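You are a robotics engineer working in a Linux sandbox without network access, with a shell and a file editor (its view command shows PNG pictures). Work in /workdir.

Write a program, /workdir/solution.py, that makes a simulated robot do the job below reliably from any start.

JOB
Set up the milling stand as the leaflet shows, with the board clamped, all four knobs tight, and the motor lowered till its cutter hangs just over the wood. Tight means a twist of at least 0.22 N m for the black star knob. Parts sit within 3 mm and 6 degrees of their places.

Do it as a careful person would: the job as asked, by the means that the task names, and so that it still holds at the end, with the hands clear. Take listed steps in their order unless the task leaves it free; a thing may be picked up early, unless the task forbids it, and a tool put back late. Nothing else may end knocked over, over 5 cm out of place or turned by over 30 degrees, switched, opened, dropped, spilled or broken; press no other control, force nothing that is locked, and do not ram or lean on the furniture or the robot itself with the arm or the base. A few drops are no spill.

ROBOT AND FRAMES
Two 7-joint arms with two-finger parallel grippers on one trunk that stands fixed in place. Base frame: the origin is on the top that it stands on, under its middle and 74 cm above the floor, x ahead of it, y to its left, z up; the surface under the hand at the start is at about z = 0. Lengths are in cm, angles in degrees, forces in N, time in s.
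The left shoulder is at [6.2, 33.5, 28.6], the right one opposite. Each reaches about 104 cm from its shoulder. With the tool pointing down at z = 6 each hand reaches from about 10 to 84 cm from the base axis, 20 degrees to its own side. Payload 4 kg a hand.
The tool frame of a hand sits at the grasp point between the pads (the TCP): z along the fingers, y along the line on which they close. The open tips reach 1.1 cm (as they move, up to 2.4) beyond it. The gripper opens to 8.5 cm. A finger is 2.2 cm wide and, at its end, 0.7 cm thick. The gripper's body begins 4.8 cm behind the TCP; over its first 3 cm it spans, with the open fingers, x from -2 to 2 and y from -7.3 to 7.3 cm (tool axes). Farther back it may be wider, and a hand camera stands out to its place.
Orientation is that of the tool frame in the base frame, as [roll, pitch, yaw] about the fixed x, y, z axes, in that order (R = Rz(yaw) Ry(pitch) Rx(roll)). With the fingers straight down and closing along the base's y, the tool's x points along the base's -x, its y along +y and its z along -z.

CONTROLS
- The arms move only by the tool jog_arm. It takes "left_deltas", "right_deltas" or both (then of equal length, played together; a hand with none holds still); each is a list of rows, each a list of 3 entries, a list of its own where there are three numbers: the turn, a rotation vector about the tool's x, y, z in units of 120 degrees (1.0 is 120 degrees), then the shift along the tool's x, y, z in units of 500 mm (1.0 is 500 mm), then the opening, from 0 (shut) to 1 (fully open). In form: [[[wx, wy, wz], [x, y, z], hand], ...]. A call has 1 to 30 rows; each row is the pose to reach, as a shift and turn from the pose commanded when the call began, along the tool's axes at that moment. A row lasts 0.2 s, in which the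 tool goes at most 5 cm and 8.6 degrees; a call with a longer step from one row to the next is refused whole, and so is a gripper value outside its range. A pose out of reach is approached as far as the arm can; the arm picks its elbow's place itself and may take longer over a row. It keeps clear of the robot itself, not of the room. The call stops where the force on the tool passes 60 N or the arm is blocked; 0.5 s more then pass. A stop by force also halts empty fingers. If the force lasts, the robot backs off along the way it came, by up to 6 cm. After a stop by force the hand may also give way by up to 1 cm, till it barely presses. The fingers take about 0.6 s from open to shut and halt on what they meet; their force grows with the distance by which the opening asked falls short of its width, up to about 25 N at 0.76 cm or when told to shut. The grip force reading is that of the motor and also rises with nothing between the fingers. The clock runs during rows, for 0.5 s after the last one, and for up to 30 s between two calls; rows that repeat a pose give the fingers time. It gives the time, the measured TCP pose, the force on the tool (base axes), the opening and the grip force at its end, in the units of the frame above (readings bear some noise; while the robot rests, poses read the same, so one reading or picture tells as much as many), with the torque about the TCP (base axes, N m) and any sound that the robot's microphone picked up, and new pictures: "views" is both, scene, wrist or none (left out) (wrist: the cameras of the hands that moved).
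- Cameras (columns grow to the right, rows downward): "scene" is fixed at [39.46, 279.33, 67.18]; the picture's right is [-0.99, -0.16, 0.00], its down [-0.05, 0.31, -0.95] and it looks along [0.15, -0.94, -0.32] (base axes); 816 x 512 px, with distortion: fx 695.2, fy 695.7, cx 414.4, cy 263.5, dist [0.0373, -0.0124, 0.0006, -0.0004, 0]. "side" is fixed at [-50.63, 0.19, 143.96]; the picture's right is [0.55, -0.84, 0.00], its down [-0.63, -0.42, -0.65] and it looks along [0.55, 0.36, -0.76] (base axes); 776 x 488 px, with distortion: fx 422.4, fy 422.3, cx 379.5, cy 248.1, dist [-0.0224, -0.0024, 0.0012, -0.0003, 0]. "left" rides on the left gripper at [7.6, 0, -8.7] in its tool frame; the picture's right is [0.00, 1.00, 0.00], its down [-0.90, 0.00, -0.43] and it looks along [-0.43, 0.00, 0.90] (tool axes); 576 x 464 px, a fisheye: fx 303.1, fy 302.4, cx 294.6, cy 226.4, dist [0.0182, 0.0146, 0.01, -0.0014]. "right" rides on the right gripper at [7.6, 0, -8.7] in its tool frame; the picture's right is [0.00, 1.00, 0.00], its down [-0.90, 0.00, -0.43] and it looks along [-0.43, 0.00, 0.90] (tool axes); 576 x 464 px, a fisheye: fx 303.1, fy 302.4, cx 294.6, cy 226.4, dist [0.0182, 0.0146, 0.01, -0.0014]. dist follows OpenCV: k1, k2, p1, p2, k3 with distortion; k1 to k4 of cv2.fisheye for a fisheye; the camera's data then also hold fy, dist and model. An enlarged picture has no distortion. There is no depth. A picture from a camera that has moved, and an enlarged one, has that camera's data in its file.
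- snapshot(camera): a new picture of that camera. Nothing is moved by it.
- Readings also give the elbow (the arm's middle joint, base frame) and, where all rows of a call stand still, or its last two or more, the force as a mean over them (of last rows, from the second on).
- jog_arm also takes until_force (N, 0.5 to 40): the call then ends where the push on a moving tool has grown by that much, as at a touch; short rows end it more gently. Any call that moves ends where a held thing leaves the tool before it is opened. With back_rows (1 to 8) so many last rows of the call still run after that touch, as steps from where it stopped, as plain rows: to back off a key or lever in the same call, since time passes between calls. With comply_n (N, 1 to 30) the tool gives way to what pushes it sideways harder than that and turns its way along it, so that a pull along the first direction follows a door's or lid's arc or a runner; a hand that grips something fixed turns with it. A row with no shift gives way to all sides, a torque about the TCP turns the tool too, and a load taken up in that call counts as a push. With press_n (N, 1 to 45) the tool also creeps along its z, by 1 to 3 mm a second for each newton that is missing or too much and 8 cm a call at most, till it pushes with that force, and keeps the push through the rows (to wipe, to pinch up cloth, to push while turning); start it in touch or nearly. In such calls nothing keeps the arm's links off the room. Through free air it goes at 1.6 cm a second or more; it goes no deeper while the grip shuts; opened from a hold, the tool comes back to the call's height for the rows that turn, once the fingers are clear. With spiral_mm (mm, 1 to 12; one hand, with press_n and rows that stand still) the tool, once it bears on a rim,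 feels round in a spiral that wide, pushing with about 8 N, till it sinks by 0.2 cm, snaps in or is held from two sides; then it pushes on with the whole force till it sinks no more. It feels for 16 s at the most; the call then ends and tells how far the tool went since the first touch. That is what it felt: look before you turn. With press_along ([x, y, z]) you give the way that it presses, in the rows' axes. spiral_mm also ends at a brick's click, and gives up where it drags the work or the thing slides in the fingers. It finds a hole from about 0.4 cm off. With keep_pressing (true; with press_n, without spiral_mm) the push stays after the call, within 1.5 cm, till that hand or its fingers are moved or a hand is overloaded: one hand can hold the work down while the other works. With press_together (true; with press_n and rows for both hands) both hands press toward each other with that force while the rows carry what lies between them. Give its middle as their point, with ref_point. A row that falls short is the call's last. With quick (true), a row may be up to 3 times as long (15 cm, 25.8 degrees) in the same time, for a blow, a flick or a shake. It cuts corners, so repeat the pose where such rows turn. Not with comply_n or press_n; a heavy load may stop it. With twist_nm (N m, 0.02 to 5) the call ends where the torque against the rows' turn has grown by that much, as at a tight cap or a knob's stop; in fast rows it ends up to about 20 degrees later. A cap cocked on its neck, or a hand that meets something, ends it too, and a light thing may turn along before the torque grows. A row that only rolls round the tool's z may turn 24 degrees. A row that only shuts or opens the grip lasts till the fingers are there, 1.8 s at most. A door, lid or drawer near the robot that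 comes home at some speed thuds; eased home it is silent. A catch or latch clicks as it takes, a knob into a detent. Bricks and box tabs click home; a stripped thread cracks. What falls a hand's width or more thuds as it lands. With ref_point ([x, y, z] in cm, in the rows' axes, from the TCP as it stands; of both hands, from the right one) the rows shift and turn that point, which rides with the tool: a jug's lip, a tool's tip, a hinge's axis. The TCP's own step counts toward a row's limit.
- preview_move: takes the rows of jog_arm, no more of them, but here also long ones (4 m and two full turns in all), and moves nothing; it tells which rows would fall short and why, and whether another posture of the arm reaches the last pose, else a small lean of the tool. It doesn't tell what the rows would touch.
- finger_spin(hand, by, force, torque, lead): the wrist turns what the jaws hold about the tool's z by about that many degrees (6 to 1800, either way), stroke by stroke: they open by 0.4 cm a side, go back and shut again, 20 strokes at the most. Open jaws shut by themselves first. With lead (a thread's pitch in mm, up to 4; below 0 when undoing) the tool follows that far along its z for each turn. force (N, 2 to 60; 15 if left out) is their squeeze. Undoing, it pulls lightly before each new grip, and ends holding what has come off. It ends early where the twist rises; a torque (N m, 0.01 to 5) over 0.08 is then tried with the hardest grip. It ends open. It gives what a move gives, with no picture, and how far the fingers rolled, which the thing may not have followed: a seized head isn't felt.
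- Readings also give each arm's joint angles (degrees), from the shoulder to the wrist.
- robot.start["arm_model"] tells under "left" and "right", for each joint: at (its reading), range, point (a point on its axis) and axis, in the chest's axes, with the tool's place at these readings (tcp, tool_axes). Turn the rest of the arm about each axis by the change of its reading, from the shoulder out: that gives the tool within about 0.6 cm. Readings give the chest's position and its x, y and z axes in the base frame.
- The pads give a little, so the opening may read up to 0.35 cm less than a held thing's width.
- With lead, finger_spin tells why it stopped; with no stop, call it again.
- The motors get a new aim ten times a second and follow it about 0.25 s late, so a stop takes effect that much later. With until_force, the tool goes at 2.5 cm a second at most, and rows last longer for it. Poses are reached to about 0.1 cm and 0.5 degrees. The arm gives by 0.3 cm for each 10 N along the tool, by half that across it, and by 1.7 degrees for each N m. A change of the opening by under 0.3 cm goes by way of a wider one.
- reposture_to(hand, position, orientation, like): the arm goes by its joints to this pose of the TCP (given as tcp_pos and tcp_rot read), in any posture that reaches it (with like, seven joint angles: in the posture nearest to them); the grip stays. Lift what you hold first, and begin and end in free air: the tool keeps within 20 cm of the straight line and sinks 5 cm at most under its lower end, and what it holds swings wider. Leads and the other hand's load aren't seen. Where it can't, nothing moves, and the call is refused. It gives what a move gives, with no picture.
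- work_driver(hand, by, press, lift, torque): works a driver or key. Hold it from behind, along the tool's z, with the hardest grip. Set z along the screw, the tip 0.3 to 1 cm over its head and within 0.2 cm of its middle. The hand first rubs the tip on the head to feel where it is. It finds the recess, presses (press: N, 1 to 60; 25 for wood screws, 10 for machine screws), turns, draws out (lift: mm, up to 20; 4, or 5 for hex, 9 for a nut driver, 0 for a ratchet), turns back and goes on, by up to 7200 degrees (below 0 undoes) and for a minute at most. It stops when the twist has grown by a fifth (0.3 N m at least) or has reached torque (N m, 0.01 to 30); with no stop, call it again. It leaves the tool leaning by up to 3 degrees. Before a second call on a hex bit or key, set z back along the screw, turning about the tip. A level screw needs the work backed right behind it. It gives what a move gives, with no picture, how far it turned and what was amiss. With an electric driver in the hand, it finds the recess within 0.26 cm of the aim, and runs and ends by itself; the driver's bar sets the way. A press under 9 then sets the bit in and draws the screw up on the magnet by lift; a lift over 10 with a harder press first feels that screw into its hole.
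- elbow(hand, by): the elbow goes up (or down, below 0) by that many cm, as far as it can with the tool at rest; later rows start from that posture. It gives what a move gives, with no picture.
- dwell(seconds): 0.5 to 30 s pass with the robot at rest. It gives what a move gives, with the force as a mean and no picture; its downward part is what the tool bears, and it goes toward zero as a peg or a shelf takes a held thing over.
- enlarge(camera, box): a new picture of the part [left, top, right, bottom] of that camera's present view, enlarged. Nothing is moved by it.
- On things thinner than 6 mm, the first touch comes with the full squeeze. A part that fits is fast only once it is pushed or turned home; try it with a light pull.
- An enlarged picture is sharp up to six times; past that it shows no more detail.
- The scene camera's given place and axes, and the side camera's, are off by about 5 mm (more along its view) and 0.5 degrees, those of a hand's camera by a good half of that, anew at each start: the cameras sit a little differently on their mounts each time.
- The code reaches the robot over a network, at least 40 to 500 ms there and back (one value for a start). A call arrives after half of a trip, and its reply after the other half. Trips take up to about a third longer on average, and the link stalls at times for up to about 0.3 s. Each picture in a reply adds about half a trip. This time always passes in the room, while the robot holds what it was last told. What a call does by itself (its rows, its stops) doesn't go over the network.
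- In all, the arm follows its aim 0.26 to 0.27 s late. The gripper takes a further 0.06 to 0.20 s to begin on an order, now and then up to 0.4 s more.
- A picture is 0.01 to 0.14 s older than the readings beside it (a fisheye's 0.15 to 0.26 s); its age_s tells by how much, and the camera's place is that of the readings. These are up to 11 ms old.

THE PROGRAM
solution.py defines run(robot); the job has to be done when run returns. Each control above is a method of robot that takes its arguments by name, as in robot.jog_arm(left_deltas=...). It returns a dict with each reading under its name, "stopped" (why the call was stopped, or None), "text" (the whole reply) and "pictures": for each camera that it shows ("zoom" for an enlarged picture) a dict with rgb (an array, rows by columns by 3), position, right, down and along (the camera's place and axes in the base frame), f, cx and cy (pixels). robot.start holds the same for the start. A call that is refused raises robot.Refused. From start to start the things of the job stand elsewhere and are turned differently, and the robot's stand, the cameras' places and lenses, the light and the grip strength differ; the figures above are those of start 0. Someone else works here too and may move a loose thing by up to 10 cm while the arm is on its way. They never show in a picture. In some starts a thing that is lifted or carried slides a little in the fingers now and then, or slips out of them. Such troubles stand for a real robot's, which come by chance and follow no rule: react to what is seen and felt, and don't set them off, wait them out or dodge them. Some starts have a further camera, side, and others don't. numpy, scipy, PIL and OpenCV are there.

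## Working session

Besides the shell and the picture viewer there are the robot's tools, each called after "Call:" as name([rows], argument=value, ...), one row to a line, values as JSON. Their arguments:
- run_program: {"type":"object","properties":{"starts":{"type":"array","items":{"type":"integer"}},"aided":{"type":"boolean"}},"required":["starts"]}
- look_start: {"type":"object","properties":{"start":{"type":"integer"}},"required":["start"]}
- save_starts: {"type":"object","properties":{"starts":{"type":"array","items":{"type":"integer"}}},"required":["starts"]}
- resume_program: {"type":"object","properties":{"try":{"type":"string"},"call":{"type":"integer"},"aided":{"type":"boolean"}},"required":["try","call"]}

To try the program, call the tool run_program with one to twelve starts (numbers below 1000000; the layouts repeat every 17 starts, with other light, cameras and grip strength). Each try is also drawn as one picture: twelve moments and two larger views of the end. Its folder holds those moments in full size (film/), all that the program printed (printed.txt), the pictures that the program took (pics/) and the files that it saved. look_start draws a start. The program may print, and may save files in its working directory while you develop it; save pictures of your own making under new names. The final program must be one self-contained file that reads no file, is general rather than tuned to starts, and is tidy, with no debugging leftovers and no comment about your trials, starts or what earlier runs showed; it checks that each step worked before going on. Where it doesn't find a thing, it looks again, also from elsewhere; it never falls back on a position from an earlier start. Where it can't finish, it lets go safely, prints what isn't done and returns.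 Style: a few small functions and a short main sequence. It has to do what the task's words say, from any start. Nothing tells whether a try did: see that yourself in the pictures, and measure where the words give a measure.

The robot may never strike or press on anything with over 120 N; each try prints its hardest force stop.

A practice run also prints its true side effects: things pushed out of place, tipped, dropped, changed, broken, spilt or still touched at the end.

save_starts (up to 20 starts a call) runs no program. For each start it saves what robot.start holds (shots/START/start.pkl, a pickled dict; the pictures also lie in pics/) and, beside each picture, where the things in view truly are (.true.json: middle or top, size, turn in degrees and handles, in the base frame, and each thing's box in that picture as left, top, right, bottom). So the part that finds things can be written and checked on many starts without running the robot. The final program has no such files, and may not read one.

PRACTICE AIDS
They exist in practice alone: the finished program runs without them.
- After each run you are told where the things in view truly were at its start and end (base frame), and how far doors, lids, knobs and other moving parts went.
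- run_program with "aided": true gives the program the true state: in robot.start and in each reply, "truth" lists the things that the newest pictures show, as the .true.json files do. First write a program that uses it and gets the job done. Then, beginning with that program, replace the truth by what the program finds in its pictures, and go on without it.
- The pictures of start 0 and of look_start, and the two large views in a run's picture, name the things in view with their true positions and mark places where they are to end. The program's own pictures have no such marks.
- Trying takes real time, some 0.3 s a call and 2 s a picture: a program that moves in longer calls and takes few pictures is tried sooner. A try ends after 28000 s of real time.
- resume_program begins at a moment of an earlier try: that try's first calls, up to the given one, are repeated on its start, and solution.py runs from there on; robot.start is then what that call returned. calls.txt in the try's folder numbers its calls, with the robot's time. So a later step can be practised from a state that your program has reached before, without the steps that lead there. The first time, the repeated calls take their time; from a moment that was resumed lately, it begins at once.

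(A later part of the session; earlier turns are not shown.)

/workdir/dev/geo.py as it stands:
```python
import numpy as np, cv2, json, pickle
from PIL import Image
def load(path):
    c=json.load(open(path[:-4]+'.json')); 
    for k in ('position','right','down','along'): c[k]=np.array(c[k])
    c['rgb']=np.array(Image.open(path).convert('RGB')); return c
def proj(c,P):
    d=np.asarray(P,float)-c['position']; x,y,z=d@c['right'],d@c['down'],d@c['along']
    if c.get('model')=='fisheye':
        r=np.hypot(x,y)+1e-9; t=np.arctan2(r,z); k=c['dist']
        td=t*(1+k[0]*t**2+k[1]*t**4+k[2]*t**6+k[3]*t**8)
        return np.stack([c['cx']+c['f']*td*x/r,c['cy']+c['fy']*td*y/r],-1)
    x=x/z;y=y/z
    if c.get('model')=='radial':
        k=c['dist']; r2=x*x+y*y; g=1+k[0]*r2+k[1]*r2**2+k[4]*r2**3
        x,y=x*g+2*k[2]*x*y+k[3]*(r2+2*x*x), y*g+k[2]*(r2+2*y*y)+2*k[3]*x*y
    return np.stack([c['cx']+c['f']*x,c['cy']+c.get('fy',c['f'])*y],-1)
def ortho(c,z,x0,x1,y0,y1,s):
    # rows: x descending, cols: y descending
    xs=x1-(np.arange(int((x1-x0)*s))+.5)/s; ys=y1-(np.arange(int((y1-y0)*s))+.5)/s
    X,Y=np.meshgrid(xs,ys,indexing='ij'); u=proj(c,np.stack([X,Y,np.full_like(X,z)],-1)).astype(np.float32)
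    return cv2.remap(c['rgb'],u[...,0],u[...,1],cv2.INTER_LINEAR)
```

```bash
cd /workdir/dev; cat build.sh; cat src/1_geometry.py src/2_parts.py
```

```text
#!/bin/bash
cd /workdir/dev; cat src/*.py > sol.py
if [ "$1" = clean ]; then cp sol.py ../solution.py; else cat sol.py hook.py $1 > ../solution.py; fi
python3 -m pyflakes sol.py 2>/dev/null; python3 -c "import ast;ast.parse(open('/workdir/solution.py').read())"; wc -l sol.py
"""Sets up the milling stand in the leaflet's order, with both arms and their hand cameras.

Lengths are in cm and angles in degrees. A pose is a 4x4 matrix, a solid a cloud of the corners of a convex body.
"""
from collections import namedtuple
from functools import lru_cache

import cv2
import numpy as np
from numpy.linalg import inv, norm
from scipy import ndimage
from scipy.sparse.csgraph import dijkstra
from scipy.spatial import ConvexHull
from scipy.spatial.transform import Rotation

X, Y, Z = np.eye(3)


class Mishap(Exception):
    """A move did not turn out as planned."""


# ---------------------------------------------------------------- geometry

def pose(shift=(0, 0, 0), turn=(0, 0, 0)):
    """A pose, or a stack of them, from a shift and a rotation vector."""
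    shift, turn = np.broadcast_arrays(np.asarray(shift, float), np.asarray(turn, float))
    T = np.zeros(shift.shape[:-1] + (4, 4))
    T[..., :3, :3] = Rotation.from_rotvec(np.radians(turn).reshape(-1, 3)).as_matrix().reshape(T[..., :3, :3].shape)
    T[..., :3, 3], T[..., 3, 3] = shift, 1
    return T


def turned(axis, angles):
    return pose(turn=np.multiply.outer(angles, axis))


def raised(T, height):
    return pose(np.multiply.outer(height, Z)) @ T


def product(*stacks):
    """Every way to chain one pose from each stack."""
    result = np.eye(4)
    for stack in stacks:
        result = result.reshape(-1, 1, 4, 4) @ np.reshape(stack, (-1, 4, 4))
    return result.reshape(-1, 4, 4)


def apply(T, points):
    return points @ T[..., :3, :3].swapaxes(-1, -2) + T[..., None, :3, 3]


def lean(T):
    """The angle between a pose's z axis and straight up."""
    return np.degrees(np.arccos(np.clip(T[..., 2, 2], -1, 1)))


def ring(radius, z, x=0, y=0, corners=24):
    a = np.linspace(0, 2 * np.pi, corners, endpoint=False)
    return np.stack([x + radius * np.cos(a), y + radius * np.sin(a), z + 0 * a], 1)


def lathe(*profile, x=0, y=0):
    return np.vstack([ring(radius, z, x, y) for radius, z in profile])


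def rod(radius, low, high, x=0, y=0):
    return lathe((radius, low), (radius, high), x=x, y=y)


def slab(half_outline, low, high):
    """A flat solid that is mirrored in y."""
    return np.array([(x, side * y, z) for x, y in half_outline for side in (1, -1) for z in (low, high)], float)


def box(length, width, low, high, x=0):
    return slab([(x - length / 2, width / 2), (x + length / 2, width / 2)], low, high)


def dots(solids, step):
    """Points that fill the solids, about a step apart."""
    result = list(solids)
    for solid in solids:
        t = np.linspace(0, 1, int(np.ptp(solid, axis=0).max() / step) + 2)[:, None, None, None]
        points = (solid[:, None] * t + solid * (1 - t)).reshape(-1, 3)
        result.append(points[np.unique(np.round(points / step) @ (1, 1e3, 1e6), return_index=True)[1]])
    return np.vstack(result)


def gap(solid, points):
    """How far each point lies outside a solid."""
    faces = np.unique(ConvexHull(solid).equations.round(4), axis=0)
    return (points @ faces[:, :3].T + faces[:, 3]).max(-1)


# ---------------------------------------------------------------- the gripper

DOWN = turned(X, 180)
PALM = np.vstack([box(1.8, 4, -5.6, -4.8), box(4.2, 4.6, -8.5, -5.6), box(4.2, 8.6, -10, -8.5)])
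WRIST = [slab([(3, 1), (7.2, 1.6), (9.9, 1.6)], -11.8, -8.1), box(2.4, 3.2, -12.3, -8.2, x=-4.4),
         box(4.5, 9, -17.5, -13.5, x=5.8), lathe((3.8, -9.8), (4.7, -18), (4.7, -36))[::2]]


def fingertip(opening):
    """How far the tips reach beyond the TCP."""
    return np.sqrt(5.715 ** 2 - (opening / 2 - .6) ** 2) - 3.286


def jaws(opening):
    """The solids of both fingers, their links and the palm, in the tool frame."""
    y, z = opening / 2, fingertip(opening)
    finger = [(y, z), (y + .7, z), (y + 1.3, z - .6), (y + 1.3, z - 3.8), (y, z - 3.8)]
    link = [(y + .3, z - 3.7), (y + 1.3, z - 3.5), (y + 3.1, z - 4.5), (7, -7.6), (7, -10), (.6, -10), (.6, -7.5)]
    return [np.array([(x, side * a, b) for a, b in outline for x in (-half, half)])
            for outline, half in ((finger, 1.1), (link, 2)) for side in (1, -1)] + [PALM]


@lru_cache
def gripper(opening):
    """Points that fill the whole hand, in the tool frame."""
    solids = jaws(opening)
    return np.vstack([dots(solids[:2], .7), dots(solids[2:], 1.6), dots(WRIST, 2.6)])


# ---------------------------------------------------------------- the parts

Grip = namedtuple('Grip', 'tool width cost')


class Kind:
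    """A sort of thing: what it looks like, how it can lie, how it can be held and how it goes in.

    marks: outlines of holes and labels on its top.  every: the turn about z after which it looks the same.
    flips: it is the same upside down.  rests: leans, other than upright, in which it can lie.
    sides: (heading, width, half length, low, high) of the faces to grip, and spots: (x, z) of places on them.
    lead: how far above its seat it begins to engage.  spigot: it stands in a hole, with its origin at the rim.
    """

    def __init__(self, name, colours, solids, marks=(), every=360, flips=False, rests=(), sides=(), spots=(), lead=0):
        self.name, self.colours, self.solids, self.marks = name, colours.split(), solids, list(marks)
        self.every, self.sides, self.spots, self.lead = every, sides, spots, lead
        corners = np.vstack(solids)
        self.middle, self.size = (corners.min(0) + corners.max(0)) / 2, np.ptp(corners, axis=0).max()
        over = [np.eye(4)] + [pose(2 * self.middle[2] * Z) @ DOWN] * flips
        self.likes = product(turned(Z, np.arange(0, 360, every)), over)
        self.rests = [np.eye(4)] + [raised(T, -apply(T, corners)[:, 2].min()) for T in turned(X, np.array(rests))]

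    @lru_cache
    def points(self):
        return dots(self.solids, 1)

    @lru_cache
    def grips(self):
        """All firm grips in which nothing but the pads touches the part, as tool poses in the part's frame."""
        found = []
        for number, (heading, width, half, low, high) in enumerate(self.sides):
            face = np.stack(np.meshgrid(np.linspace(-half, half, 25), 0, np.linspace(low, high, 25)), -1).reshape(-1, 3)
            tools = product(pose([(x, 0, z) for x, z in self.spots]), turned(Y, np.arange(0, 360, 15)), DOWN,
                            turned(Z, np.array([0, 180])), raised(np.eye(4), np.array([-.3, 0, .3, .7, 1.2, 2])))
            on_pad = (abs(apply(inv(tools), face) + 1.85 * Z) < (1.1, 1, 1.85)).all(-1)
            areas = on_pad.mean(1) * 2 * half * (high - low)
            tools = turned(Z, heading) @ tools @ pose(-fingertip(width) * Z)
            body = apply(inv(tools), self.points())
            room = np.min([gap(solid, body).min(1) for solid in jaws(width)[2:] + WRIST], 0)
            off_middle = norm(np.cross(self.middle - tools[:, :3, 3], tools[:, :3, 2]), axis=1)
            costs = 2 / np.clip(areas, .1, 2.5) + off_middle / 3 + 3 * number
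            found += [Grip(tools[i], width, costs[i]) for i in np.flatnonzero((areas > .85) & (room > .4))]
        return found


STAR = np.linspace(0, 2 * np.pi, 48, endpoint=False)
KNOB_HEAD = np.vstack([ring(scale * (1.865 + .145 * np.cos(6 * STAR)), z, corners=48)
                       for scale, z in ((1, 1.39), (1, 2.17), (.91, 2.45))])
PEG_HOLES = [(x, y) for y in (-5, 5) for x in (3.7, -3.7)]
HEEL_HOLES = [(0, -15.8), (0, 15.8)]
STUDS = [(0, -12.2), (0, 12.2)]
COLUMNS = [(-9.19, 7.71), (9.19, -7.71)]
LABEL = np.array([(-8.7, -1.3, 2), (-3.7, -1.3, 2), (-3.7, 1.3, 2), (-8.7, 1.3, 2)])

PLATE = Kind('base plate', 'grey',
             [box(22, 38, 0, 2)] + [rod(.4, 2, 8.1, *at) for at in STUDS]
             + [rod(radius, 2, top, *at) for at in COLUMNS for radius, top in ((.8, 11.2), (.4, 12.7))],
             marks=[ring(.71, 2, *at) for at in PEG_HOLES + HEEL_HOLES], every=180)
LEAFLET = Kind('leaflet', 'grey', [np.array([(x, y, z) for x, z in ((-10, 0), (0, 29), (10, 0)) for y in (-21, 21)])],
               every=180)
RACK = Kind('rack', 'pale', [box(13.6, 8.6, 0, 2.4)], every=180)
BLOCK = Kind('motor block', 'pale', [box(8, 8, 0, 6.8)], every=90)
PEG = Kind('stop peg', 'orange', [lathe((.9, 0), (.9, 2.36), (.68, 2.7)), lathe((.6, 0), (.6, -1.2), (.45, -1.4))],
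           every=15, rests=(90, 180, 0), sides=[(0, 1.8, .35, 0, 2.4)], spots=[(0, 1.2), (0, 1.9)], lead=1.4)
POST = Kind('heel post', 'black', [rod(1, 0, 3.8), lathe((.4, 3.8), (.4, 4.6), (.2, 4.8)),
                                   lathe((.6, 0), (.6, -1.2), (.45, -1.4))],
            every=15, rests=(90, 0), sides=[(0, 2, .35, 0, 3.8)], spots=[(0, 1.9), (0, 2.9)], lead=1.4)
PALE = Kind('packing board', 'pale', [box(22, 5.5, 0, 1.8)], every=180, flips=True, rests=(90,),
            sides=[(0, 5.5, 6, 0, 1.8)], spots=[(x, .7) for x in (0, -2.5, 2.5)], lead=2.7)
DARK = Kind('hardwood board', 'dark', [box(22, 5.5, 0, 2)], marks=[LABEL], rests=(90, 180),
            sides=[(0, 5.5, 6, 0, 2)], spots=[(x, .7) for x in (0, -2.5, 2.5)], lead=.9)
STRAP = Kind('strap clamp', 'blue', [slab([(-3, .8), (-1.65, 1.3), (4.75, 1.3), (5, 1.05)], 0, 1.2)],
             flips=True, rests=(90,), sides=[(0, 2.6, 3.5, 0, 1.2)], spots=[(1.2, .6)], lead=2.3)
KNOB = Kind('star knob', 'black', [KNOB_HEAD, rod(.95, 0, 1.39)], every=60, rests=(58, 180),
            sides=[(0, 3.45, 1.1, 1.39, 2.2), (90, 4, .8, 1.39, 2.2)], spots=[(0, 1.8)], lead=.4)
SLEEVE = Kind('depth sleeve', 'red', [rod(1.4, 0, 7.8)], every=15, flips=True, rests=(90,),
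              sides=[(0, 2.8, .35, 0, 7.8)], spots=[(0, 4.5), (0, 6.3)], lead=10.7)
BRIDGE = Kind('motor bridge', 'grey', [slab([(-13.8, 1.3), (-13.4, 1.7), (13.4, 1.7), (13.8, 1.3)], 0, 1.6),
                                       slab([(-4.83, 1.7), (-2.88, 2.9), (2.88, 2.9), (4.83, 1.7)], 0, 1.6)],
              every=180, flips=True, sides=[(0, 5.8, 2.8, 0, 1.6)], spots=[(0, .6)], lead=2.9)
MOTOR = Kind('milling motor', 'grey black red', [lathe((2.6, 0), (2.6, 10), (2.3, 10.3)),
                                                 lathe((2.2, 0), (2.2, -1.7), (1.7, -2.2)), rod(.9, -3.5, -2.2),
                                                 rod(.3, -5.2, -3.5)],
             every=15, rests=(90, 180), sides=[(0, 5.2, .35, 0, 10)], spots=[(0, 4), (0, 6), (0, 8)], lead=5.2)
ARM_BASE = Kind('arm base', 'grey', [rod(5.2, 0, 34)])
SHELF = Kind('shelf', '', [box(18, 190, 0, 90)])
UNSEEN = Kind('what is not yet seen', '', [box(30, 190, 0, 31, x=62), box(80, 190, 0, 17, x=40)])
TRUNK = Kind('trunk', 'grey black', [rod(6.5, 0, 6), box(18, 9, 0, 15, x=-4), rod(4, 0, 60, x=-10)])


def seats(kind, places, z, headings=(0, 0, 0, 0)):
    return [(kind, pose((x, y, z), heading * Z)) for (x, y), heading in zip(places, headings)]


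STEPS = (seats(PEG, PEG_HOLES, 2) + seats(PALE, [(0, 0)], 2, [-90]) + seats(DARK, [(0, 0)], 3.8, [-90])
         + seats(POST, HEEL_HOLES, 2) + seats(STRAP, STUDS, 5.8, [-90, 90]) + seats(KNOB, STUDS, 7)
         + seats(SLEEVE, COLUMNS, 2) + seats(BRIDGE, [(0, 0)], 9.8, [-40]) + seats(KNOB, COLUMNS, 11.4)
         + seats(MOTOR, [(0, 0)], 11.4))


class Thing:
    """One thing on the bench. Its pose is None while it is lost or in a hand."""

    def __init__(self, kind, T=None, fixed=False):
        self.kind, self.pose, self.fixed = kind, T, fixed

    def middle(self):
        return apply(self.pose, self.kind.middle[None])[0]


class Relief:
    """The height of the given things over each cell of the bench."""

    CELL, CORNER, SHAPE = .2, np.array([-20, -100]), (550, 1000)

    def __init__(self, things):
        self.map = np.zeros(self.SHAPE, np.float32)
        for solid in (apply(thing.pose, solid) for thing in things for solid in thing.kind.solids):
            (i, j), (k, l) = self.cells(solid).min(0), self.cells(solid).max(0) + 1
            faces = np.unique(ConvexHull(solid).equations.round(4), axis=0) + (0, 0, 1e-5, 0)
            z = -(self.places(np.mgrid[i:k, j:l]) @ faces[:, :2].T + faces[:, 3]) / faces[:, 2]
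            top, bottom = z[..., faces[:, 2] > 0].min(-1), z[..., faces[:, 2] < 0].max(-1)
            self.map[i:k, j:l] = np.maximum(self.map[i:k, j:l], top * (top > bottom))
        self.grown = {0: self.map}

    def cells(self, points):
        return np.clip(((points[..., :2] - self.CORNER) / self.CELL + .5).astype(int), 0, np.subtract(self.SHAPE, 1))

    def places(self, cells):
        return np.moveaxis(cells, 0, -1) * self.CELL + self.CORNER

    def under(self, points, margin=0):
        """The greatest height within a margin of each point."""
        if margin not in self.grown:
            side = 2 * round(margin / self.CELL) + 1
            self.grown[margin] = cv2.dilate(self.map, cv2.getStructuringElement(cv2.MORPH_ELLIPSE, (side, side)))
        cells = self.cells(points)
        return self.grown[margin][cells[..., 0], cells[..., 1]]

    def clearance(self, points, margin):
        return (points[..., 2] - self.under(points, margin)).min(-1)
```

```bash
cd /workdir/dev; cat src/3_vision.py src/4_hand.py
```

```text
# ---------------------------------------------------------------- vision

# Colours as log(red / green), log(blue / green) in white light. Black is told from grey by its brightness.
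COLOURS = dict(table=(-.15, -.135), grey=(0, 0), paper=(.04, -.11), pale=(.18, -.33), dark=(.25, -.15),
               orange=(.65, -.75), red=(1.1, -.17), blue=(-.36, .48))
Match = namedtuple('Match', 'score shown pose')


def chroma(rgb):
    logs = np.log(rgb + 4.)
    return logs[..., ::2] - logs[..., 1:2]


def light_tint(rgb):
    """The colour cast of a camera, from the green of the table."""
    colours = chroma(cv2.GaussianBlur(rgb, (0, 0), 2))
    return np.median(colours[(colours.sum(-1) < -.17) & (colours[..., 0] < -.04)], 0) - COLOURS['table']


def camera_pose(picture):
    axes = np.stack([picture[axis] for axis in ('right', 'down', 'along')], 1)
    return pose(picture['position'], Rotation.from_matrix(axes).as_rotvec(degrees=True))


def sample(image, pixels):
    return cv2.remap(image, pixels.astype(np.float32), None, cv2.INTER_LINEAR, borderValue=[np.nan] * 4)


class View:
    """An enlarged picture from a hand's camera, with its pixels sorted by colour."""

    def __init__(self, hand, picture):
        self.hand, self.jaws = hand, [apply(hand.at, solid) for solid in jaws(hand.opening)]
        self.focal, self.centre = picture['f'], np.array([picture['cx'], picture['cy']]) - .5
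        self.nominal = camera_pose(picture)
        self.rgb = cv2.GaussianBlur(picture['rgb'].astype(np.float32), (0, 0), .8)
        nearest = norm((chroma(self.rgb) - hand.tint)[..., None, :] - list(COLOURS.values()), axis=-1).argmin(-1)
        self.colours = {name: nearest == number for number, name in enumerate(COLOURS)}
        light, table = self.rgb.max(2), self.colours['table']
        dim = .88 * np.median(light[table]) if table.mean() > .1 else 85
        self.colours['grey'] |= self.colours['paper']
        black = self.colours['grey'] & (light < dim) | (light < .3 * dim)
        self.colours = {name: where & ~black for name, where in self.colours.items()} | dict(black=black)

    def camera(self):
        return self.nominal @ self.hand.mount

    def project(self, points):
        """The pixels of points that are given in the camera's frame."""
        return np.clip(self.centre + self.focal * points[..., :2] / np.maximum(points[..., 2:], .3), -9e3, 9e3)

    def pixels(self, points):
        return self.project(apply(inv(self.camera()), points))

    def cover(self, solids, margin):
        """The pixels that the solids cover when they are swollen by a margin."""
        mask = np.zeros(self.rgb.shape[:2], np.uint8)
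        for solid in (apply(inv(self.camera()), solid) for solid in solids):
            if solid[:, 2].max() > 2:
                hull = cv2.convexHull(self.project(solid).astype(np.int32))
                cv2.fillConvexPoly(mask, hull, 1)
                cv2.polylines(mask, [hull], True, 1, int(2 + 2 * margin * self.focal / norm(solid.mean(0))))
        return mask > 0

    def evidence(self, kind, known):
        """The picture with a fourth layer: 1 for the kind's colour, 0 where a known thing explains that, else -1."""
        match = np.any([self.colours[name] for name in kind.colours], 0)
        alike = [thing for thing in known if set(thing.kind.colours) & set(kind.colours)]
        explained = self.cover([apply(thing.pose, solid) for thing in alike for solid in thing.kind.solids], .3)
        image = np.dstack([self.rgb, np.where(match, ~explained, -1).astype(np.float32)])
        image[self.cover(self.jaws, .12)] = np.nan
        return image


def outline(view, kind, T):
    """Points on a kind's silhouette and marks, their outward normals in the picture, and which are on marks."""
    flats = [view.project(apply(T, solid)) for solid in kind.solids]
    loops = [solid[cv2.convexHull(flat.astype(np.float32), returnPoints=False)[:, 0]]
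             for solid, flat in zip(kind.solids, flats)]
    loops += [mark for mark in kind.marks if T[:3, 2] @ T[:3, 3] < 0]
    sides = []
    for loop in loops:
        loop = np.vstack([loop, loop[:1]])
        flat = view.project(apply(T, loop))
        lengths = norm(np.diff(flat, axis=0), axis=1) + 1e-9
        normals = np.diff(flat, axis=0)[:, ::-1] * (1, -1) / lengths[:, None]
        sides.append((loop, lengths, normals, (flat[1:] * normals).sum(1)))
    step, rows = max(sum(side[1].sum() for side in sides) / 130, 1.5), []
    for number, (loop, lengths, normals, _) in enumerate(sides):
        at = np.interp(np.arange(step / 2, lengths.sum(), step), np.r_[0, lengths.cumsum()], np.arange(len(loop)))
        i, part = at.astype(int), (at % 1)[:, None]
        points = loop[i] * (1 - part) + loop[i + 1] * part
        flat, is_mark = view.project(apply(T, points)), np.full(len(i), number >= len(flats))
        free = [(flat @ side[2].T - side[3]).max(1) > 1 for n, side in enumerate(sides[:len(flats)]) if n != number]
        rows.append(np.c_[points, normals[i], is_mark][is_mark | np.all(free, 0)])
    rows = np.vstack(rows)
    return rows[:, :3], rows[:, 3:5], rows[:, 5] > 0


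def edges(view, image, kind, T, reach, relief):
    """Looks across the outline for the kind's edge, as far as reach.

    Returns a row (point, normal, pixel of the edge, pixels to a unit of error) for each edge that is found,
    and for each visible point how well the colours beside it agree with the outline as it stands.
    """
    camera = view.camera()
    points, normals, is_mark = outline(view, kind, inv(camera) @ T)
    seen, places = apply(inv(camera) @ T, points), apply(T, points)
    if len(points) == 0 or seen[:, 2].min() < 1:
        return np.zeros((0, 8)), np.zeros(0)
    pixels, step = view.project(seen), np.maximum(reach * view.focal / seen[:, 2:] / 9, .7)
    strip = sample(image, pixels[:, None] + (np.arange(-13, 14) * step)[..., None] * normals[:, None])
    rays = (camera[:3, 3] - places) / norm(seen, axis=1, keepdims=True)
    sight = places[:, None] + np.arange(.3, 12, .7)[:, None] * rays[:, None]
    visible = np.isfinite(strip[:, 13, 3]) & (relief.clearance(sight, 0) > -.3)
    contrast = np.nan_to_num(norm(strip[:, 2:, :3] - strip[:, :-2, :3], axis=2))
    means = ndimage.uniform_filter1d(np.nan_to_num(strip[..., 3]), 3, axis=1)
    inner, outer, offsets = means[:, 1:20], means[:, 7:26], np.arange(-9, 10)
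    response = np.sqrt(contrast[:, 3:22]) * (inner - outer + .5 * (inner > -.5)) * np.exp(-offsets ** 2 / 120)
    best, rows = response.argmax(1), np.arange(len(points))
    before, peak, after = (contrast[rows, best + shift] for shift in (2, 3, 4))
    offset = offsets[best] + np.clip((after - before) / np.maximum(4 * peak - 2 * before - 2 * after, 1e-3), -1, 1)
    found = np.c_[points, normals, pixels + offset[:, None] * step * normals, step]
    agreement = (inner - outer)[:, 9] / 2
    return found[visible & (response.max(1) > 1.8)], np.where(is_mark, 3 * agreement - 1, agreement)[visible]


def fit(kind, images, relief, place, spread, reaches):
    """The numbers, of about the given spread, for which place(numbers, view) lays the outline on the edges."""
    x, spread = np.zeros(len(spread)), np.array(spread, float)
    for reach in reaches:
        found = {view: edges(view, image, kind, place(x * spread, view), reach, relief)[0]
                 for view, image in images.items()}

        def misfit(numbers):
            errors = [(view.pixels(apply(place(numbers * spread, view), rows[:, :3])) - rows[:, 5:7])
                      * rows[:, 3:5] / rows[:, 7:] for view, rows in found.items()]
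            return np.vstack(errors).sum(1)

        errors, change = misfit(x), np.zeros(len(x))
        slopes = np.stack([(misfit(x + nudge) - errors) * 100 if free else 0 * errors
                           for nudge, free in zip(np.eye(len(x)) / 100, spread)], 1)
        for width in (8, 4, 2, 1):
            weighted = slopes.T / (1 + ((errors + slopes @ change) / width) ** 2) / 6
            change = -np.linalg.solve(weighted @ slopes + np.eye(len(x)), weighted @ errors + x)
        x = x + change
    return x * spread


def align(kind, T, images, relief, spread, reaches, axes=np.eye(4)):
    """Shifts and turns a pose, along the given axes, onto the edges. The score is about 1 for a perfect match."""
    pivot = pose(apply(T, kind.middle[None])[0] - axes[:3, 3]) @ axes

    def place(x, view=None):
        return pivot @ pose(x[:3], x[3:]) @ inv(pivot) @ T

    T_fit = place(fit(kind, images, relief, place, spread, reaches))
    votes = np.concatenate([edges(view, image, kind, T_fit, .5, relief)[1] for view, image in images.items()])
    needed = min(45, 10 * kind.size)
    return Match(votes.sum() / max(len(votes), needed), len(votes) >= needed, T_fit)


def hunches(kind, images, relief):
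    """The spots on the bench where the pictures show most of a kind's colour, the likeliest first."""
    floor = relief.places(np.mgrid[75:450:3, 50:950:3])
    points = np.dstack([floor, relief.under(floor) + min(kind.middle[2], 4)])
    votes = np.array([sample(image, view.pixels(points))[..., 3] for view, image in images.items()])
    votes = np.clip(np.nansum(votes, 0) / (np.isfinite(votes).sum(0) + 1) + .3, 0, 1)
    blobs = -ndimage.gaussian_laplace(votes, min(kind.size / 2.2, 13))
    peaks = (blobs == ndimage.maximum_filter(blobs, 5)) & (blobs > .2 * blobs.max())
    return points[peaks][np.argsort(-blobs[peaks])]


def best_views(images, point, count=3):
    """Those of the images that show a point largest."""
    def scale(view):
        shown = np.isfinite(sample(images[view], view.pixels(point + ring(1.5, 0, corners=6))[None])).mean()
        return shown ** 2 * view.focal / norm(view.nominal[:3, 3] - point)

    return {view: images[view] for view in sorted(images, key=scale, reverse=True)[:count]}


def search(kind, views, known, tumbled):
    """The best match for a thing of a kind that is none of the known things: upright, or lying in any way."""
    relief, images = Relief(known), {view: view.evidence(kind, known) for view in views}
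    spread = (kind.size, kind.size, 1.5 * tumbled, 15 * tumbled, 15 * tumbled, 40)
    reaches, best = np.geomspace(max(kind.size / 4, 1.5), .3, 6), Match(0, False, None)
    starts = [turned(Z, heading) @ rest for rest in kind.rests[:None if tumbled else 1]
              for heading in range(0, 360 if lean(rest) % 180 else kind.every, 30)]
    for spot in hunches(kind, images, relief)[:5]:
        near, floor = best_views(images, spot), np.r_[spot[:2], relief.under(spot)]
        guesses = [pose(floor - apply(T, kind.middle[None])[0] * (1, 1, 0)) @ T for T in starts]
        rough = sorted((align(kind, T, near, relief, spread, reaches[:4]) for T in guesses), key=lambda m: -m.score)
        fine = [align(kind, match.pose, near, relief, spread, reaches[2:]) for match in rough[:3]]
        best = max(fine + [best], key=lambda match: match.score)
        if best.score > .8:
            break
    return best


# ---------------------------------------------------------------- the arms

UPPER_ARM, FOREARM, HAND_LENGTH = 42.08, 31.43, 31
JOINT_LOW, JOINT_HIGH = np.array([(-150, -115, -1, 24, -90, -110, -162), (150, 115, 1, 143, 90, 110, 162)])
PARKED = np.array([75, 0, 0, 95, 0, 85, 0])


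class Hand:
    """One arm with its gripper and camera. at: where the tool is.  aim: where it was last told to be."""

    def __init__(self, robot, name, side):
        self.robot, self.name, self.side = robot, name, side
        self.shoulder, self.signs = np.array([6, 33 * side, 28.6]), np.array([-side, 1, side, 1, side, 1, side])
        self.part, self.hold, self.width, self.asked, self.parked = None, None, 0, 8.5, False
        self.read(robot.start)
        self.aim, self.lens = self.at, robot.start['pictures'][name]
        self.camera, self.mount = inv(self.at) @ camera_pose(self.lens), np.eye(4)
        self.tint, self.offset = light_tint(self.lens['rgb']), np.eye(4)

    def joints(self, T):
        """The joint angles, elbow up, that put the tool at T."""
        x, y, z = np.moveaxis(T[..., :3, 3] - HAND_LENGTH * T[..., :3, 2] - self.shoulder, -1, 0)
        elbow = np.arccos(np.clip((x * x + y * y + z * z - UPPER_ARM ** 2 - FOREARM ** 2) / (2 * UPPER_ARM * FOREARM), -1, 1))
        lift = np.arctan2(np.hypot(x, y), z) - np.arctan2(FOREARM * np.sin(elbow), UPPER_ARM + FOREARM * np.cos(elbow))
        swing, lift, elbow = np.degrees([np.arctan2(y, x), lift, elbow])
        R = turned(Y, -lift - elbow) @ turned(Z, -swing) @ T @ turned(Z, 180)
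        twist = np.degrees(np.arctan(R[..., 1, 2] / (R[..., 0, 2] + 1e-9)))
        R = turned(Z, -twist) @ R
        bend, roll = np.degrees([np.arctan2(R[..., 0, 2], R[..., 2, 2]), np.arctan2(R[..., 1, 0], R[..., 1, 1])])
        return np.stack([swing, lift, 0 * lift, elbow, twist, bend, roll], -1)

    def tool_at(self, joints):
        T = pose(self.shoulder)
        for axis, length, angle in zip((Z, Y, Z, Y, Z, Y, Z), (0, UPPER_ARM, 0, FOREARM, 0, HAND_LENGTH, 0), joints.T):
            T = T @ turned(axis, angle) @ pose(length * Z)
        return T @ turned(Z, 180)

    def strain(self, T):
        """How awkward a tool pose is for this arm; infinite if it cannot take it."""
        q = self.joints(T)
        cost = (q[..., 4] / 70) ** 2 + (q[..., 6] / 160) ** 2 + ((q[..., 3] - 90) / 55) ** 4
        return np.where(((q > JOINT_LOW) & (q < JOINT_HIGH)).all(-1), cost, np.inf)

    def within_reach(self, T):
        """T, drawn in toward the shoulder if it is too far."""
        wrist = T[:3, 3] - HAND_LENGTH * T[:3, 2] - self.shoulder
        return pose(wrist * (1, 1, 0) * min(0, np.sqrt(max(72.3 ** 2 - wrist[2] ** 2, 1)) / norm(wrist[:2]) - 1)) @ T

    def read(self, reply):
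        turn = Rotation.from_euler('xyz', reply[self.name + '_tcp_rot'], degrees=True).as_rotvec(degrees=True)
        self.at, self.opening = pose(reply[self.name + '_tcp_pos'], turn), reply[self.name + '_opening']
        if self.part and self.opening < self.width - .7:
            name, self.part, self.aim = self.part.kind.name, None, self.at
            raise Mishap(f'the {name} slipped out of the fingers')

    def move(self, T=None, opening=None, rest=0, **options):
        """Goes in a straight line; tells whether something stopped the tool on its way."""
        T, self.asked = self.aim if T is None else T, self.asked if opening is None else opening
        change = inv(self.aim) @ T
        shift, turn = change[:3, 3], Rotation.from_matrix(change[:3, :3]).as_rotvec(degrees=True)
        count = int(max(norm(shift) / 3, norm(turn) / 6)) + 1
        rows = [[list(turn * part / 120), list(shift * part / 50), self.asked / 8.5]
                for part in np.minimum(np.arange(1, count + rest + 1) / count, 1)]
        reply = self.robot.jog_arm(**{self.name + '_deltas': rows}, views='none', **options)
        self.read(reply)
        if 'press_n' in options or reply['stopped'] and 'until_force' not in options:
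            self.aim = self.at
        elif reply['stopped']:
            part = np.clip((inv(self.aim) @ self.at)[:3, 3] @ shift / (shift @ shift), 0, 1)
            self.aim = self.aim @ pose(shift * part, turn * part)
        else:
            self.aim = T
        return bool(reply['stopped'])

    def travel(self, T, relief):
        """Rises just enough for the hand and its load to clear everything, swings across and comes down to T."""
        points = gripper(round(self.opening))
        if self.part:
            points = np.vstack([points, apply(self.hold, self.part.kind.points())])
        for height in np.arange(min(self.aim[2, 3], T[2, 3]), 55):
            start, end = (self.within_reach(raised(P, max(height - P[2, 3], 0))) for P in (self.aim, T))
            path = self.tool_at(np.linspace(self.joints(start), self.joints(end), 50))
            if relief.clearance(apply(path, points), 1.2).min() > 1.5:
                break
        else:
            raise Mishap('there is no free way')
        self.parked = False
        if not np.allclose(start, self.aim) and self.move(start):
            raise Mishap('the arm was stopped')
        reply = self.robot.reposture_to(hand=self.name, position=list(end[:3, 3]), like=list(self.joints(end) * self.signs),
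                                        orientation=list(Rotation.from_matrix(end[:3, :3]).as_euler('xyz', degrees=True)))
        self.read(reply)
        self.aim = self.at if reply['stopped'] else end
        if reply['stopped'] or not np.allclose(end, T) and self.move(T):
            raise Mishap('the arm was stopped')

    def park(self, relief):
        if not self.parked:
            self.travel(self.tool_at(PARKED * (self.side, 1, 1, 1, 1, 1, 1)), relief)
            self.parked = True

    def look(self, point=None, size=0):
        """A view of a ball of the given size round a point, or else the widest view."""
        centre, half = np.array([self.lens['cx'], self.lens['cy']]), 232
        if point is not None:
            ray = apply(inv(self.at @ self.camera), point[None])[0]
            centre += self.lens['f'] * np.arctan2(norm(ray[:2]), ray[2]) * ray[:2] / norm(ray[:2])
            half = int(np.clip(self.lens['f'] * np.arctan(size / 2 / norm(ray)), 48, half))
        x, y = np.clip(centre, half, np.array(self.lens['rgb'].shape[1::-1]) - half).astype(int).tolist()
        reply = self.robot.enlarge(camera=self.name, box=[x - half, y - half, x + half, y + half])
        return View(self, reply['pictures']['zoom'])
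```

```bash
cd /workdir/dev; cat src/5_bench.py src/9_main.py; echo ------; cat hook.py; echo -----; cat off.py; echo ----; cat t2.py
```

```text
# ---------------------------------------------------------------- knowing the bench

class Bench:
    """The two hands and all that is known of the things in front of them."""

    def __init__(self, robot):
        self.robot, self.hands = robot, [Hand(robot, 'left', 1), Hand(robot, 'right', -1)]
        self.plate, self.unseen = Thing(PLATE, fixed=True), Thing(UNSEEN, np.eye(4), True)
        self.things = [Thing(ARM_BASE, pose(hand.shoulder * (1, 1, 0)), True) for hand in self.hands]
        self.things += [Thing(TRUNK, np.eye(4), True), Thing(SHELF, pose(80 * X), True), self.unseen, self.plate]
        self.things += [Thing(kind) for kind in [LEAFLET, BLOCK, RACK] + [kind for kind, _ in STEPS]]

    def known(self, but=None):
        return [thing for thing in self.things if thing.pose is not None and thing is not but]

    def visible(self, but=None):
        return [thing for thing in self.known(but) if thing.kind.colours]

    def bring(self, hand, T):
        """Takes a hand to T, with the other one out of its way."""
        relief = Relief(self.known())
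        self.hands[hand is self.hands[0]].park(relief)
        hand.travel(T, relief)

    def view_of(self, spot, height, heading, hands, size=60):
        """Looks at a spot from a height, with the wrist turned by about heading."""
        relief = Relief(self.known())
        aside = np.vstack([np.zeros(3), ring(5, 0, corners=8), ring(10, 0, corners=8), 5 * Z, 10 * Z])
        tools = product(pose(np.r_[spot[:2], height] + aside), turned(Z, np.arange(0, 360, 20)), pose(-3 * X), DOWN)
        clear = relief.clearance(apply(tools, gripper(8)), 1.2) > 2.5
        costs = np.array([np.where(clear, hand.strain(tools) + ((hand.joints(tools)[:, 6] - heading) / 25) ** 2, np.inf)
                          for hand in hands]) + np.repeat(norm(aside, axis=1), 18) / 2
        if np.isinf(costs.min()):
            raise Mishap('a place cannot be seen')
        which, best = np.unravel_index(costs.argmin(), costs.shape)
        self.bring(hands[which], tools[best])
        return hands[which].look(np.r_[spot[:2], 2], size)


def find_plate(bench):
    views = []
    for y in (5, 25, -20):
        views.append(bench.view_of((30, y), 30, 0, bench.hands[:1]))
        match = search(PLATE, views, bench.visible(), False)
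        if match.score > .45:
            bench.plate.pose = match.pose if match.pose[0, 0] > 0 else match.pose @ turned(Z, 180)
            return
    raise Mishap('the base plate is not to be seen')


def calibrate(bench, hand):
    """Finds how a hand's camera sits on its mount, and where this hand sees the plate."""
    views = [bench.view_of(bench.plate.middle(), height, heading, [hand], 50)
             for height, heading in ((29, -85), (21, 0), (25, 85))]
    images = {view: view.evidence(PLATE, []) for view in views}

    def plate(x):
        return bench.plate.pose @ pose((x[0], x[1], 0), x[2] * Z)

    def as_seen(x, view):
        return view.nominal @ inv(pose(x[3:6], x[6:])) @ inv(view.nominal) @ plate(x)

    x = fit(PLATE, images, Relief([]), as_seen, (3, 3, 5, 1, 1, 1, 1.5, 1.5, 1.5), np.geomspace(2.5, .3, 8))
    hand.mount, hand.offset = pose(x[3:6], x[6:]), plate(x) @ inv(bench.plate.pose)
    return views


def check(bench, thing, views):
    """How well the views show a thing where it is thought to be, give or take a little."""
    known = bench.visible(thing)
    images = best_views({view: view.evidence(thing.kind, known) for view in views}, thing.middle())
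    return align(thing.kind, thing.pose, images, Relief(known), (1, 1, 0, 0, 0, 8), (1.2, .8, .5, .3, .2))


def take_stock(bench, views, tumbled):
    """Updates the places of the loose things, and looks for those that are missing."""
    for thing in [thing for thing in bench.things if not thing.fixed]:
        if thing.pose is not None:
            match = check(bench, thing, views)
            thing.pose = thing.pose if not match.shown else match.pose if match.score > .5 else None
    for thing in [thing for thing in bench.things if thing.pose is None]:
        match = search(thing.kind, views, bench.visible(), tumbled)
        thing.pose = match.pose if match.score > .5 else None


def survey(bench):
    find_plate(bench)
    views = []
    for hand in bench.hands:
        views += calibrate(bench, hand)
        side = bench.plate.pose[1, 3] + 36 * hand.side
        views += [bench.view_of((x, side), 27, 0, [hand]) for x in (42, 22)]
    bench.views = views


def run(robot):
    bench = Bench(robot)
    survey(bench)
------


# ================= development hook
import pickle, time, traceback
LOG = open('log.txt', 'w')
def log(*a): print(*a, file=LOG, flush=True)
STATE = dict(bench=None, n=0, truth=None, time=0)
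def hd(T): return round(float(np.degrees(np.arctan2(T[1, 0], T[0, 0]))), 1)
def show(T): return 'None' if T is None else f'{T[:3, 3].round(2).tolist()} hd {hd(T)} lean {lean(T):.1f}'
class Spy:
    def __init__(s, r): s.r, s.start, s.Refused = r, r.start, r.Refused
    def __getattr__(s, name):
        def call(**kw):
            STATE['n'] += 1
            try: o = getattr(s.r, name)(**kw)
            except s.r.Refused as e:
                log(STATE['n'], name, 'REFUSED', e, {k: np.round(v, 1).tolist() for k, v in kw.items() if k in ('position', 'like', 'orientation')}); raise
            if 'truth' in o: STATE['truth'] = o['truth']
            n = kw.get('hand') or ('left' if 'left_deltas' in kw else 'right')
            if 'time' in o and name != 'enlarge':
                STATE['time'] = o['time']
                extra = [l for l in o['text'].split('\n') if not l.startswith(('left', 'right', 'chest', 'time'))]
                opts = {k: v for k, v in kw.items() if k not in ('hand', 'views', 'position', 'orientation', 'like', 'left_deltas', 'right_deltas')}
                log(STATE['n'], f"{o['time']:.0f}s", n[0], name[:3], opts or '', o[n + '_tcp_pos'], o[n + '_tcp_rot'], 'F', o[n + '_force'], 'M', o[n + '_moment'], 'w', o[n + '_opening'], [int(a) for a in o[n + '_joint angles']], *[e[:230] for e in extra])
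            return o
        return call
_view = View.__init__
def _init(self, hand, picture):
    _view(self, hand, picture)
    b = STATE['bench']; self.number = STATE['n']
    d = dict(picture, rgb=cv2.imencode('.png', picture['rgb'])[1], at=hand.at, opening=hand.opening, tint=hand.tint, mount=hand.mount, offset=hand.offset, hand=hand.name, truth=STATE['truth'],
             hold=hand.hold if hand.part else None, held=hand.part.kind.name if hand.part else None, things=[(t.kind.name, t.pose, t.fixed) for t in b.things])
    pickle.dump(d, open(f'v{self.number:03d}.pkl', 'wb')); log(self.number, 'view', hand.name, 'f', picture['f'])
View.__init__ = _init
_bench = Bench.__init__
def _binit(self, robot): STATE['bench'] = self; _bench(self, robot)
Bench.__init__ = _binit
_mis = Mishap.__init__
Mishap.__init__ = lambda self, *a: (log('!! MISHAP', *a), _mis(self, *a))[1]
def _wrap(name, fmt):
    if name not in globals(): return
    f = globals()[name]
    def g(*a, **k):
        t = time.time(); r = f(*a, **k); log('#', name, fmt(r, *a), f'({time.time() - t:.1f}s)'); return r
    globals()[name] = g
def near_truth(kind, T):
    if T is None or not STATE['truth']: return ''
    m = apply(T, kind.middle[None])[0]
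    c = [t for t in STATE['truth'] if t['name'].endswith(kind.name)]
    if not c: return ''
    t = min(c, key=lambda t: norm(t['centre'] - m))
    return f"err {(m - t['centre']).round(2).tolist()} true yaw {t['yaw']} tilt {t['tilt']}" if norm(t['centre'] - m) < 3 else ''
_wrap('search', lambda r, kind, *a: f'{kind.name} {r.score:.2f} {show(r.pose)} {near_truth(kind, r.pose)}')
_wrap('check', lambda r, b, t, *a: f'{t.kind.name} {r.score:.2f} {r.shown} {show(r.pose)} moved {(r.pose - t.pose)[:2, 3].round(2)} {near_truth(t.kind, r.pose)}')
_wrap('calibrate', lambda r, b, h: f'{h.name} {show(h.offset @ b.plate.pose)} mount {h.mount[:3, 3].round(2)} {Rotation.from_matrix(h.mount[:3, :3]).as_rotvec(degrees=True).round(2)}')
_run = run
def run(robot):
    t = time.time()
    try: _run(Spy(robot))
    except Exception: log(traceback.format_exc()); print(traceback.format_exc()[-400:])
    print('wall', round(time.time() - t), 'cpu', round(time.process_time()))
-----
import sys,glob,types,time,pickle,json
sys.path.insert(0,'/workdir/dev')
import geo
from PIL import Image
src=''.join(open(f).read() for f in sorted(glob.glob('/workdir/dev/src/*.py')))
open('/workdir/dev/sol.py','w').write(src)
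from sol import *
import sol
def tcp(o,n): return pose(o[n+'_tcp_pos'],Rotation.from_euler('xyz',o[n+'_tcp_rot'],degrees=True).as_rotvec(degrees=True))
def undist(c,f=238):
    v,u=np.mgrid[:576,:576]; P=c['position']+((u-288)/f)[...,None]*c['right']+((v-288)/f)[...,None]*c['down']+c['along']
    m=(geo.proj(c,P)-.5).astype(np.float32); d=dict(c,f=f,cx=288.5,cy=288.5); d['rgb']=cv2.remap(c['rgb'],m,None,cv2.INTER_CUBIC); return d
def tint(rgb):
    c=chroma(cv2.GaussianBlur(rgb,(0,0),2)); return np.median(c[(c.sum(-1)<-.17)&(c[...,0]<-.04)],0)-COLOURS['table']
def fake(pic,at,opening,t=None,mount=np.eye(4)):
    h=types.SimpleNamespace(at=at,opening=opening,tint=tint(pic['rgb']) if t is None else t,mount=mount); return View(h,pic)
PAL=dict(table=(0,90,0),grey=(200,200,200),paper=(255,255,170),pale=(220,170,80),dark=(120,60,30),orange=(255,120,0),red=(255,0,0),blue=(0,0,255),black=(0,0,0))
def classes(v):
    im=np.zeros(v.rgb.shape,np.uint8)
    for k,m in v.colours.items(): im[m]=PAL[k]
    return im
def overlay(v,things,im=None,jaw=True):
    im=v.rgb.astype(np.uint8) if im is None else im
    if jaw:
        c,_=cv2.findContours(v.cover(v.jaws,.12).astype(np.uint8),cv2.RETR_LIST,cv2.CHAIN_APPROX_NONE); cv2.drawContours(im,c,-1,(0,255,255),1)
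    for t in things:
        if t.pose is None: continue
        T=inv(v.camera())@t.pose
        if apply(T,np.vstack(t.kind.solids))[:,2].min()<1: continue
        for u in v.project(apply(T,outline(v,t.kind,T)[0])): cv2.circle(im,tuple(int(a*16) for a in u),10,(255,0,255),-1,cv2.LINE_AA,4)
    return im
def save(ims,cols=3,out='/workdir/pics/a.jpg',size=None):
    ims=[np.ascontiguousarray(i[::-1,::-1]) for i in ims]
    if size: ims=[cv2.resize(i,(size,size),interpolation=cv2.INTER_AREA) for i in ims]
    ims=ims+[ims[0]*0]*(-len(ims)%cols)
    Image.fromarray(np.vstack([np.hstack(ims[i:i+cols]) for i in range(0,len(ims),cols)])).save(out,quality=90)
def start_view(s,n):
    st=pickle.load(open(f'/workdir/shots/{s}/start.pkl','rb'))
    return fake(undist(geo.load(f'/workdir/shots/{s}/pics/000_{n}.png')),tcp(st,n),8.5)
def head(T): return np.degrees(np.arctan2(T[1,0],T[0,0]))
----
from off import *
class Mock:
    class Refused(Exception): pass
    def __init__(s,n):
        s.start=pickle.load(open(f'/workdir/shots/{n}/start.pkl','rb')); s.o=dict(s.start,stopped=None); s.n=0
    def put(s,h,T):
        s.o[h+'_tcp_pos']=list(T[:3,3]); s.o[h+'_tcp_rot']=list(Rotation.from_matrix(T[:3,:3]).as_euler('xyz',degrees=True)); return dict(s.o)
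    def reposture_to(s,hand,position,orientation,like):
        print('  rep',hand,np.round(position,1),np.round(like)); return s.put(hand,pose(position,Rotation.from_euler('xyz',orientation,degrees=True).as_rotvec(degrees=True)))
    def jog_arm(s,views,**kw):
        h='left' if 'left_deltas' in kw else 'right'; r=kw[h+'_deltas'][-1]; T=tcp(s.o,h)@pose(np.array(r[1])*50,np.array(r[0])*120); print('  jog',h,T[:3,3].round(1)); return s.put(h,T)
if __name__=='__main__':
    Hand.look=lambda *a:None
    for n,y in((0,20),(3,-20)):
        b=Bench(Mock(n)); h=b.hands[0]
        for h in b.hands: print((h.tool_at(np.array(b.robot.start[h.name+'_joint angles'])*h.signs)-h.at)[:3].round(2).ravel())
        b.view_of((30,5),30,0,b.hands[:1]); b.plate.pose=pose((30.5,y,0))
        for h in b.hands:
            for height, heading in ((29, -85), (21, 0), (25, 85)): b.view_of(b.plate.middle(), height, heading, [h], 50)
            for x in (42,22): b.view_of((x,y+36*h.side),27,0,[h])
```

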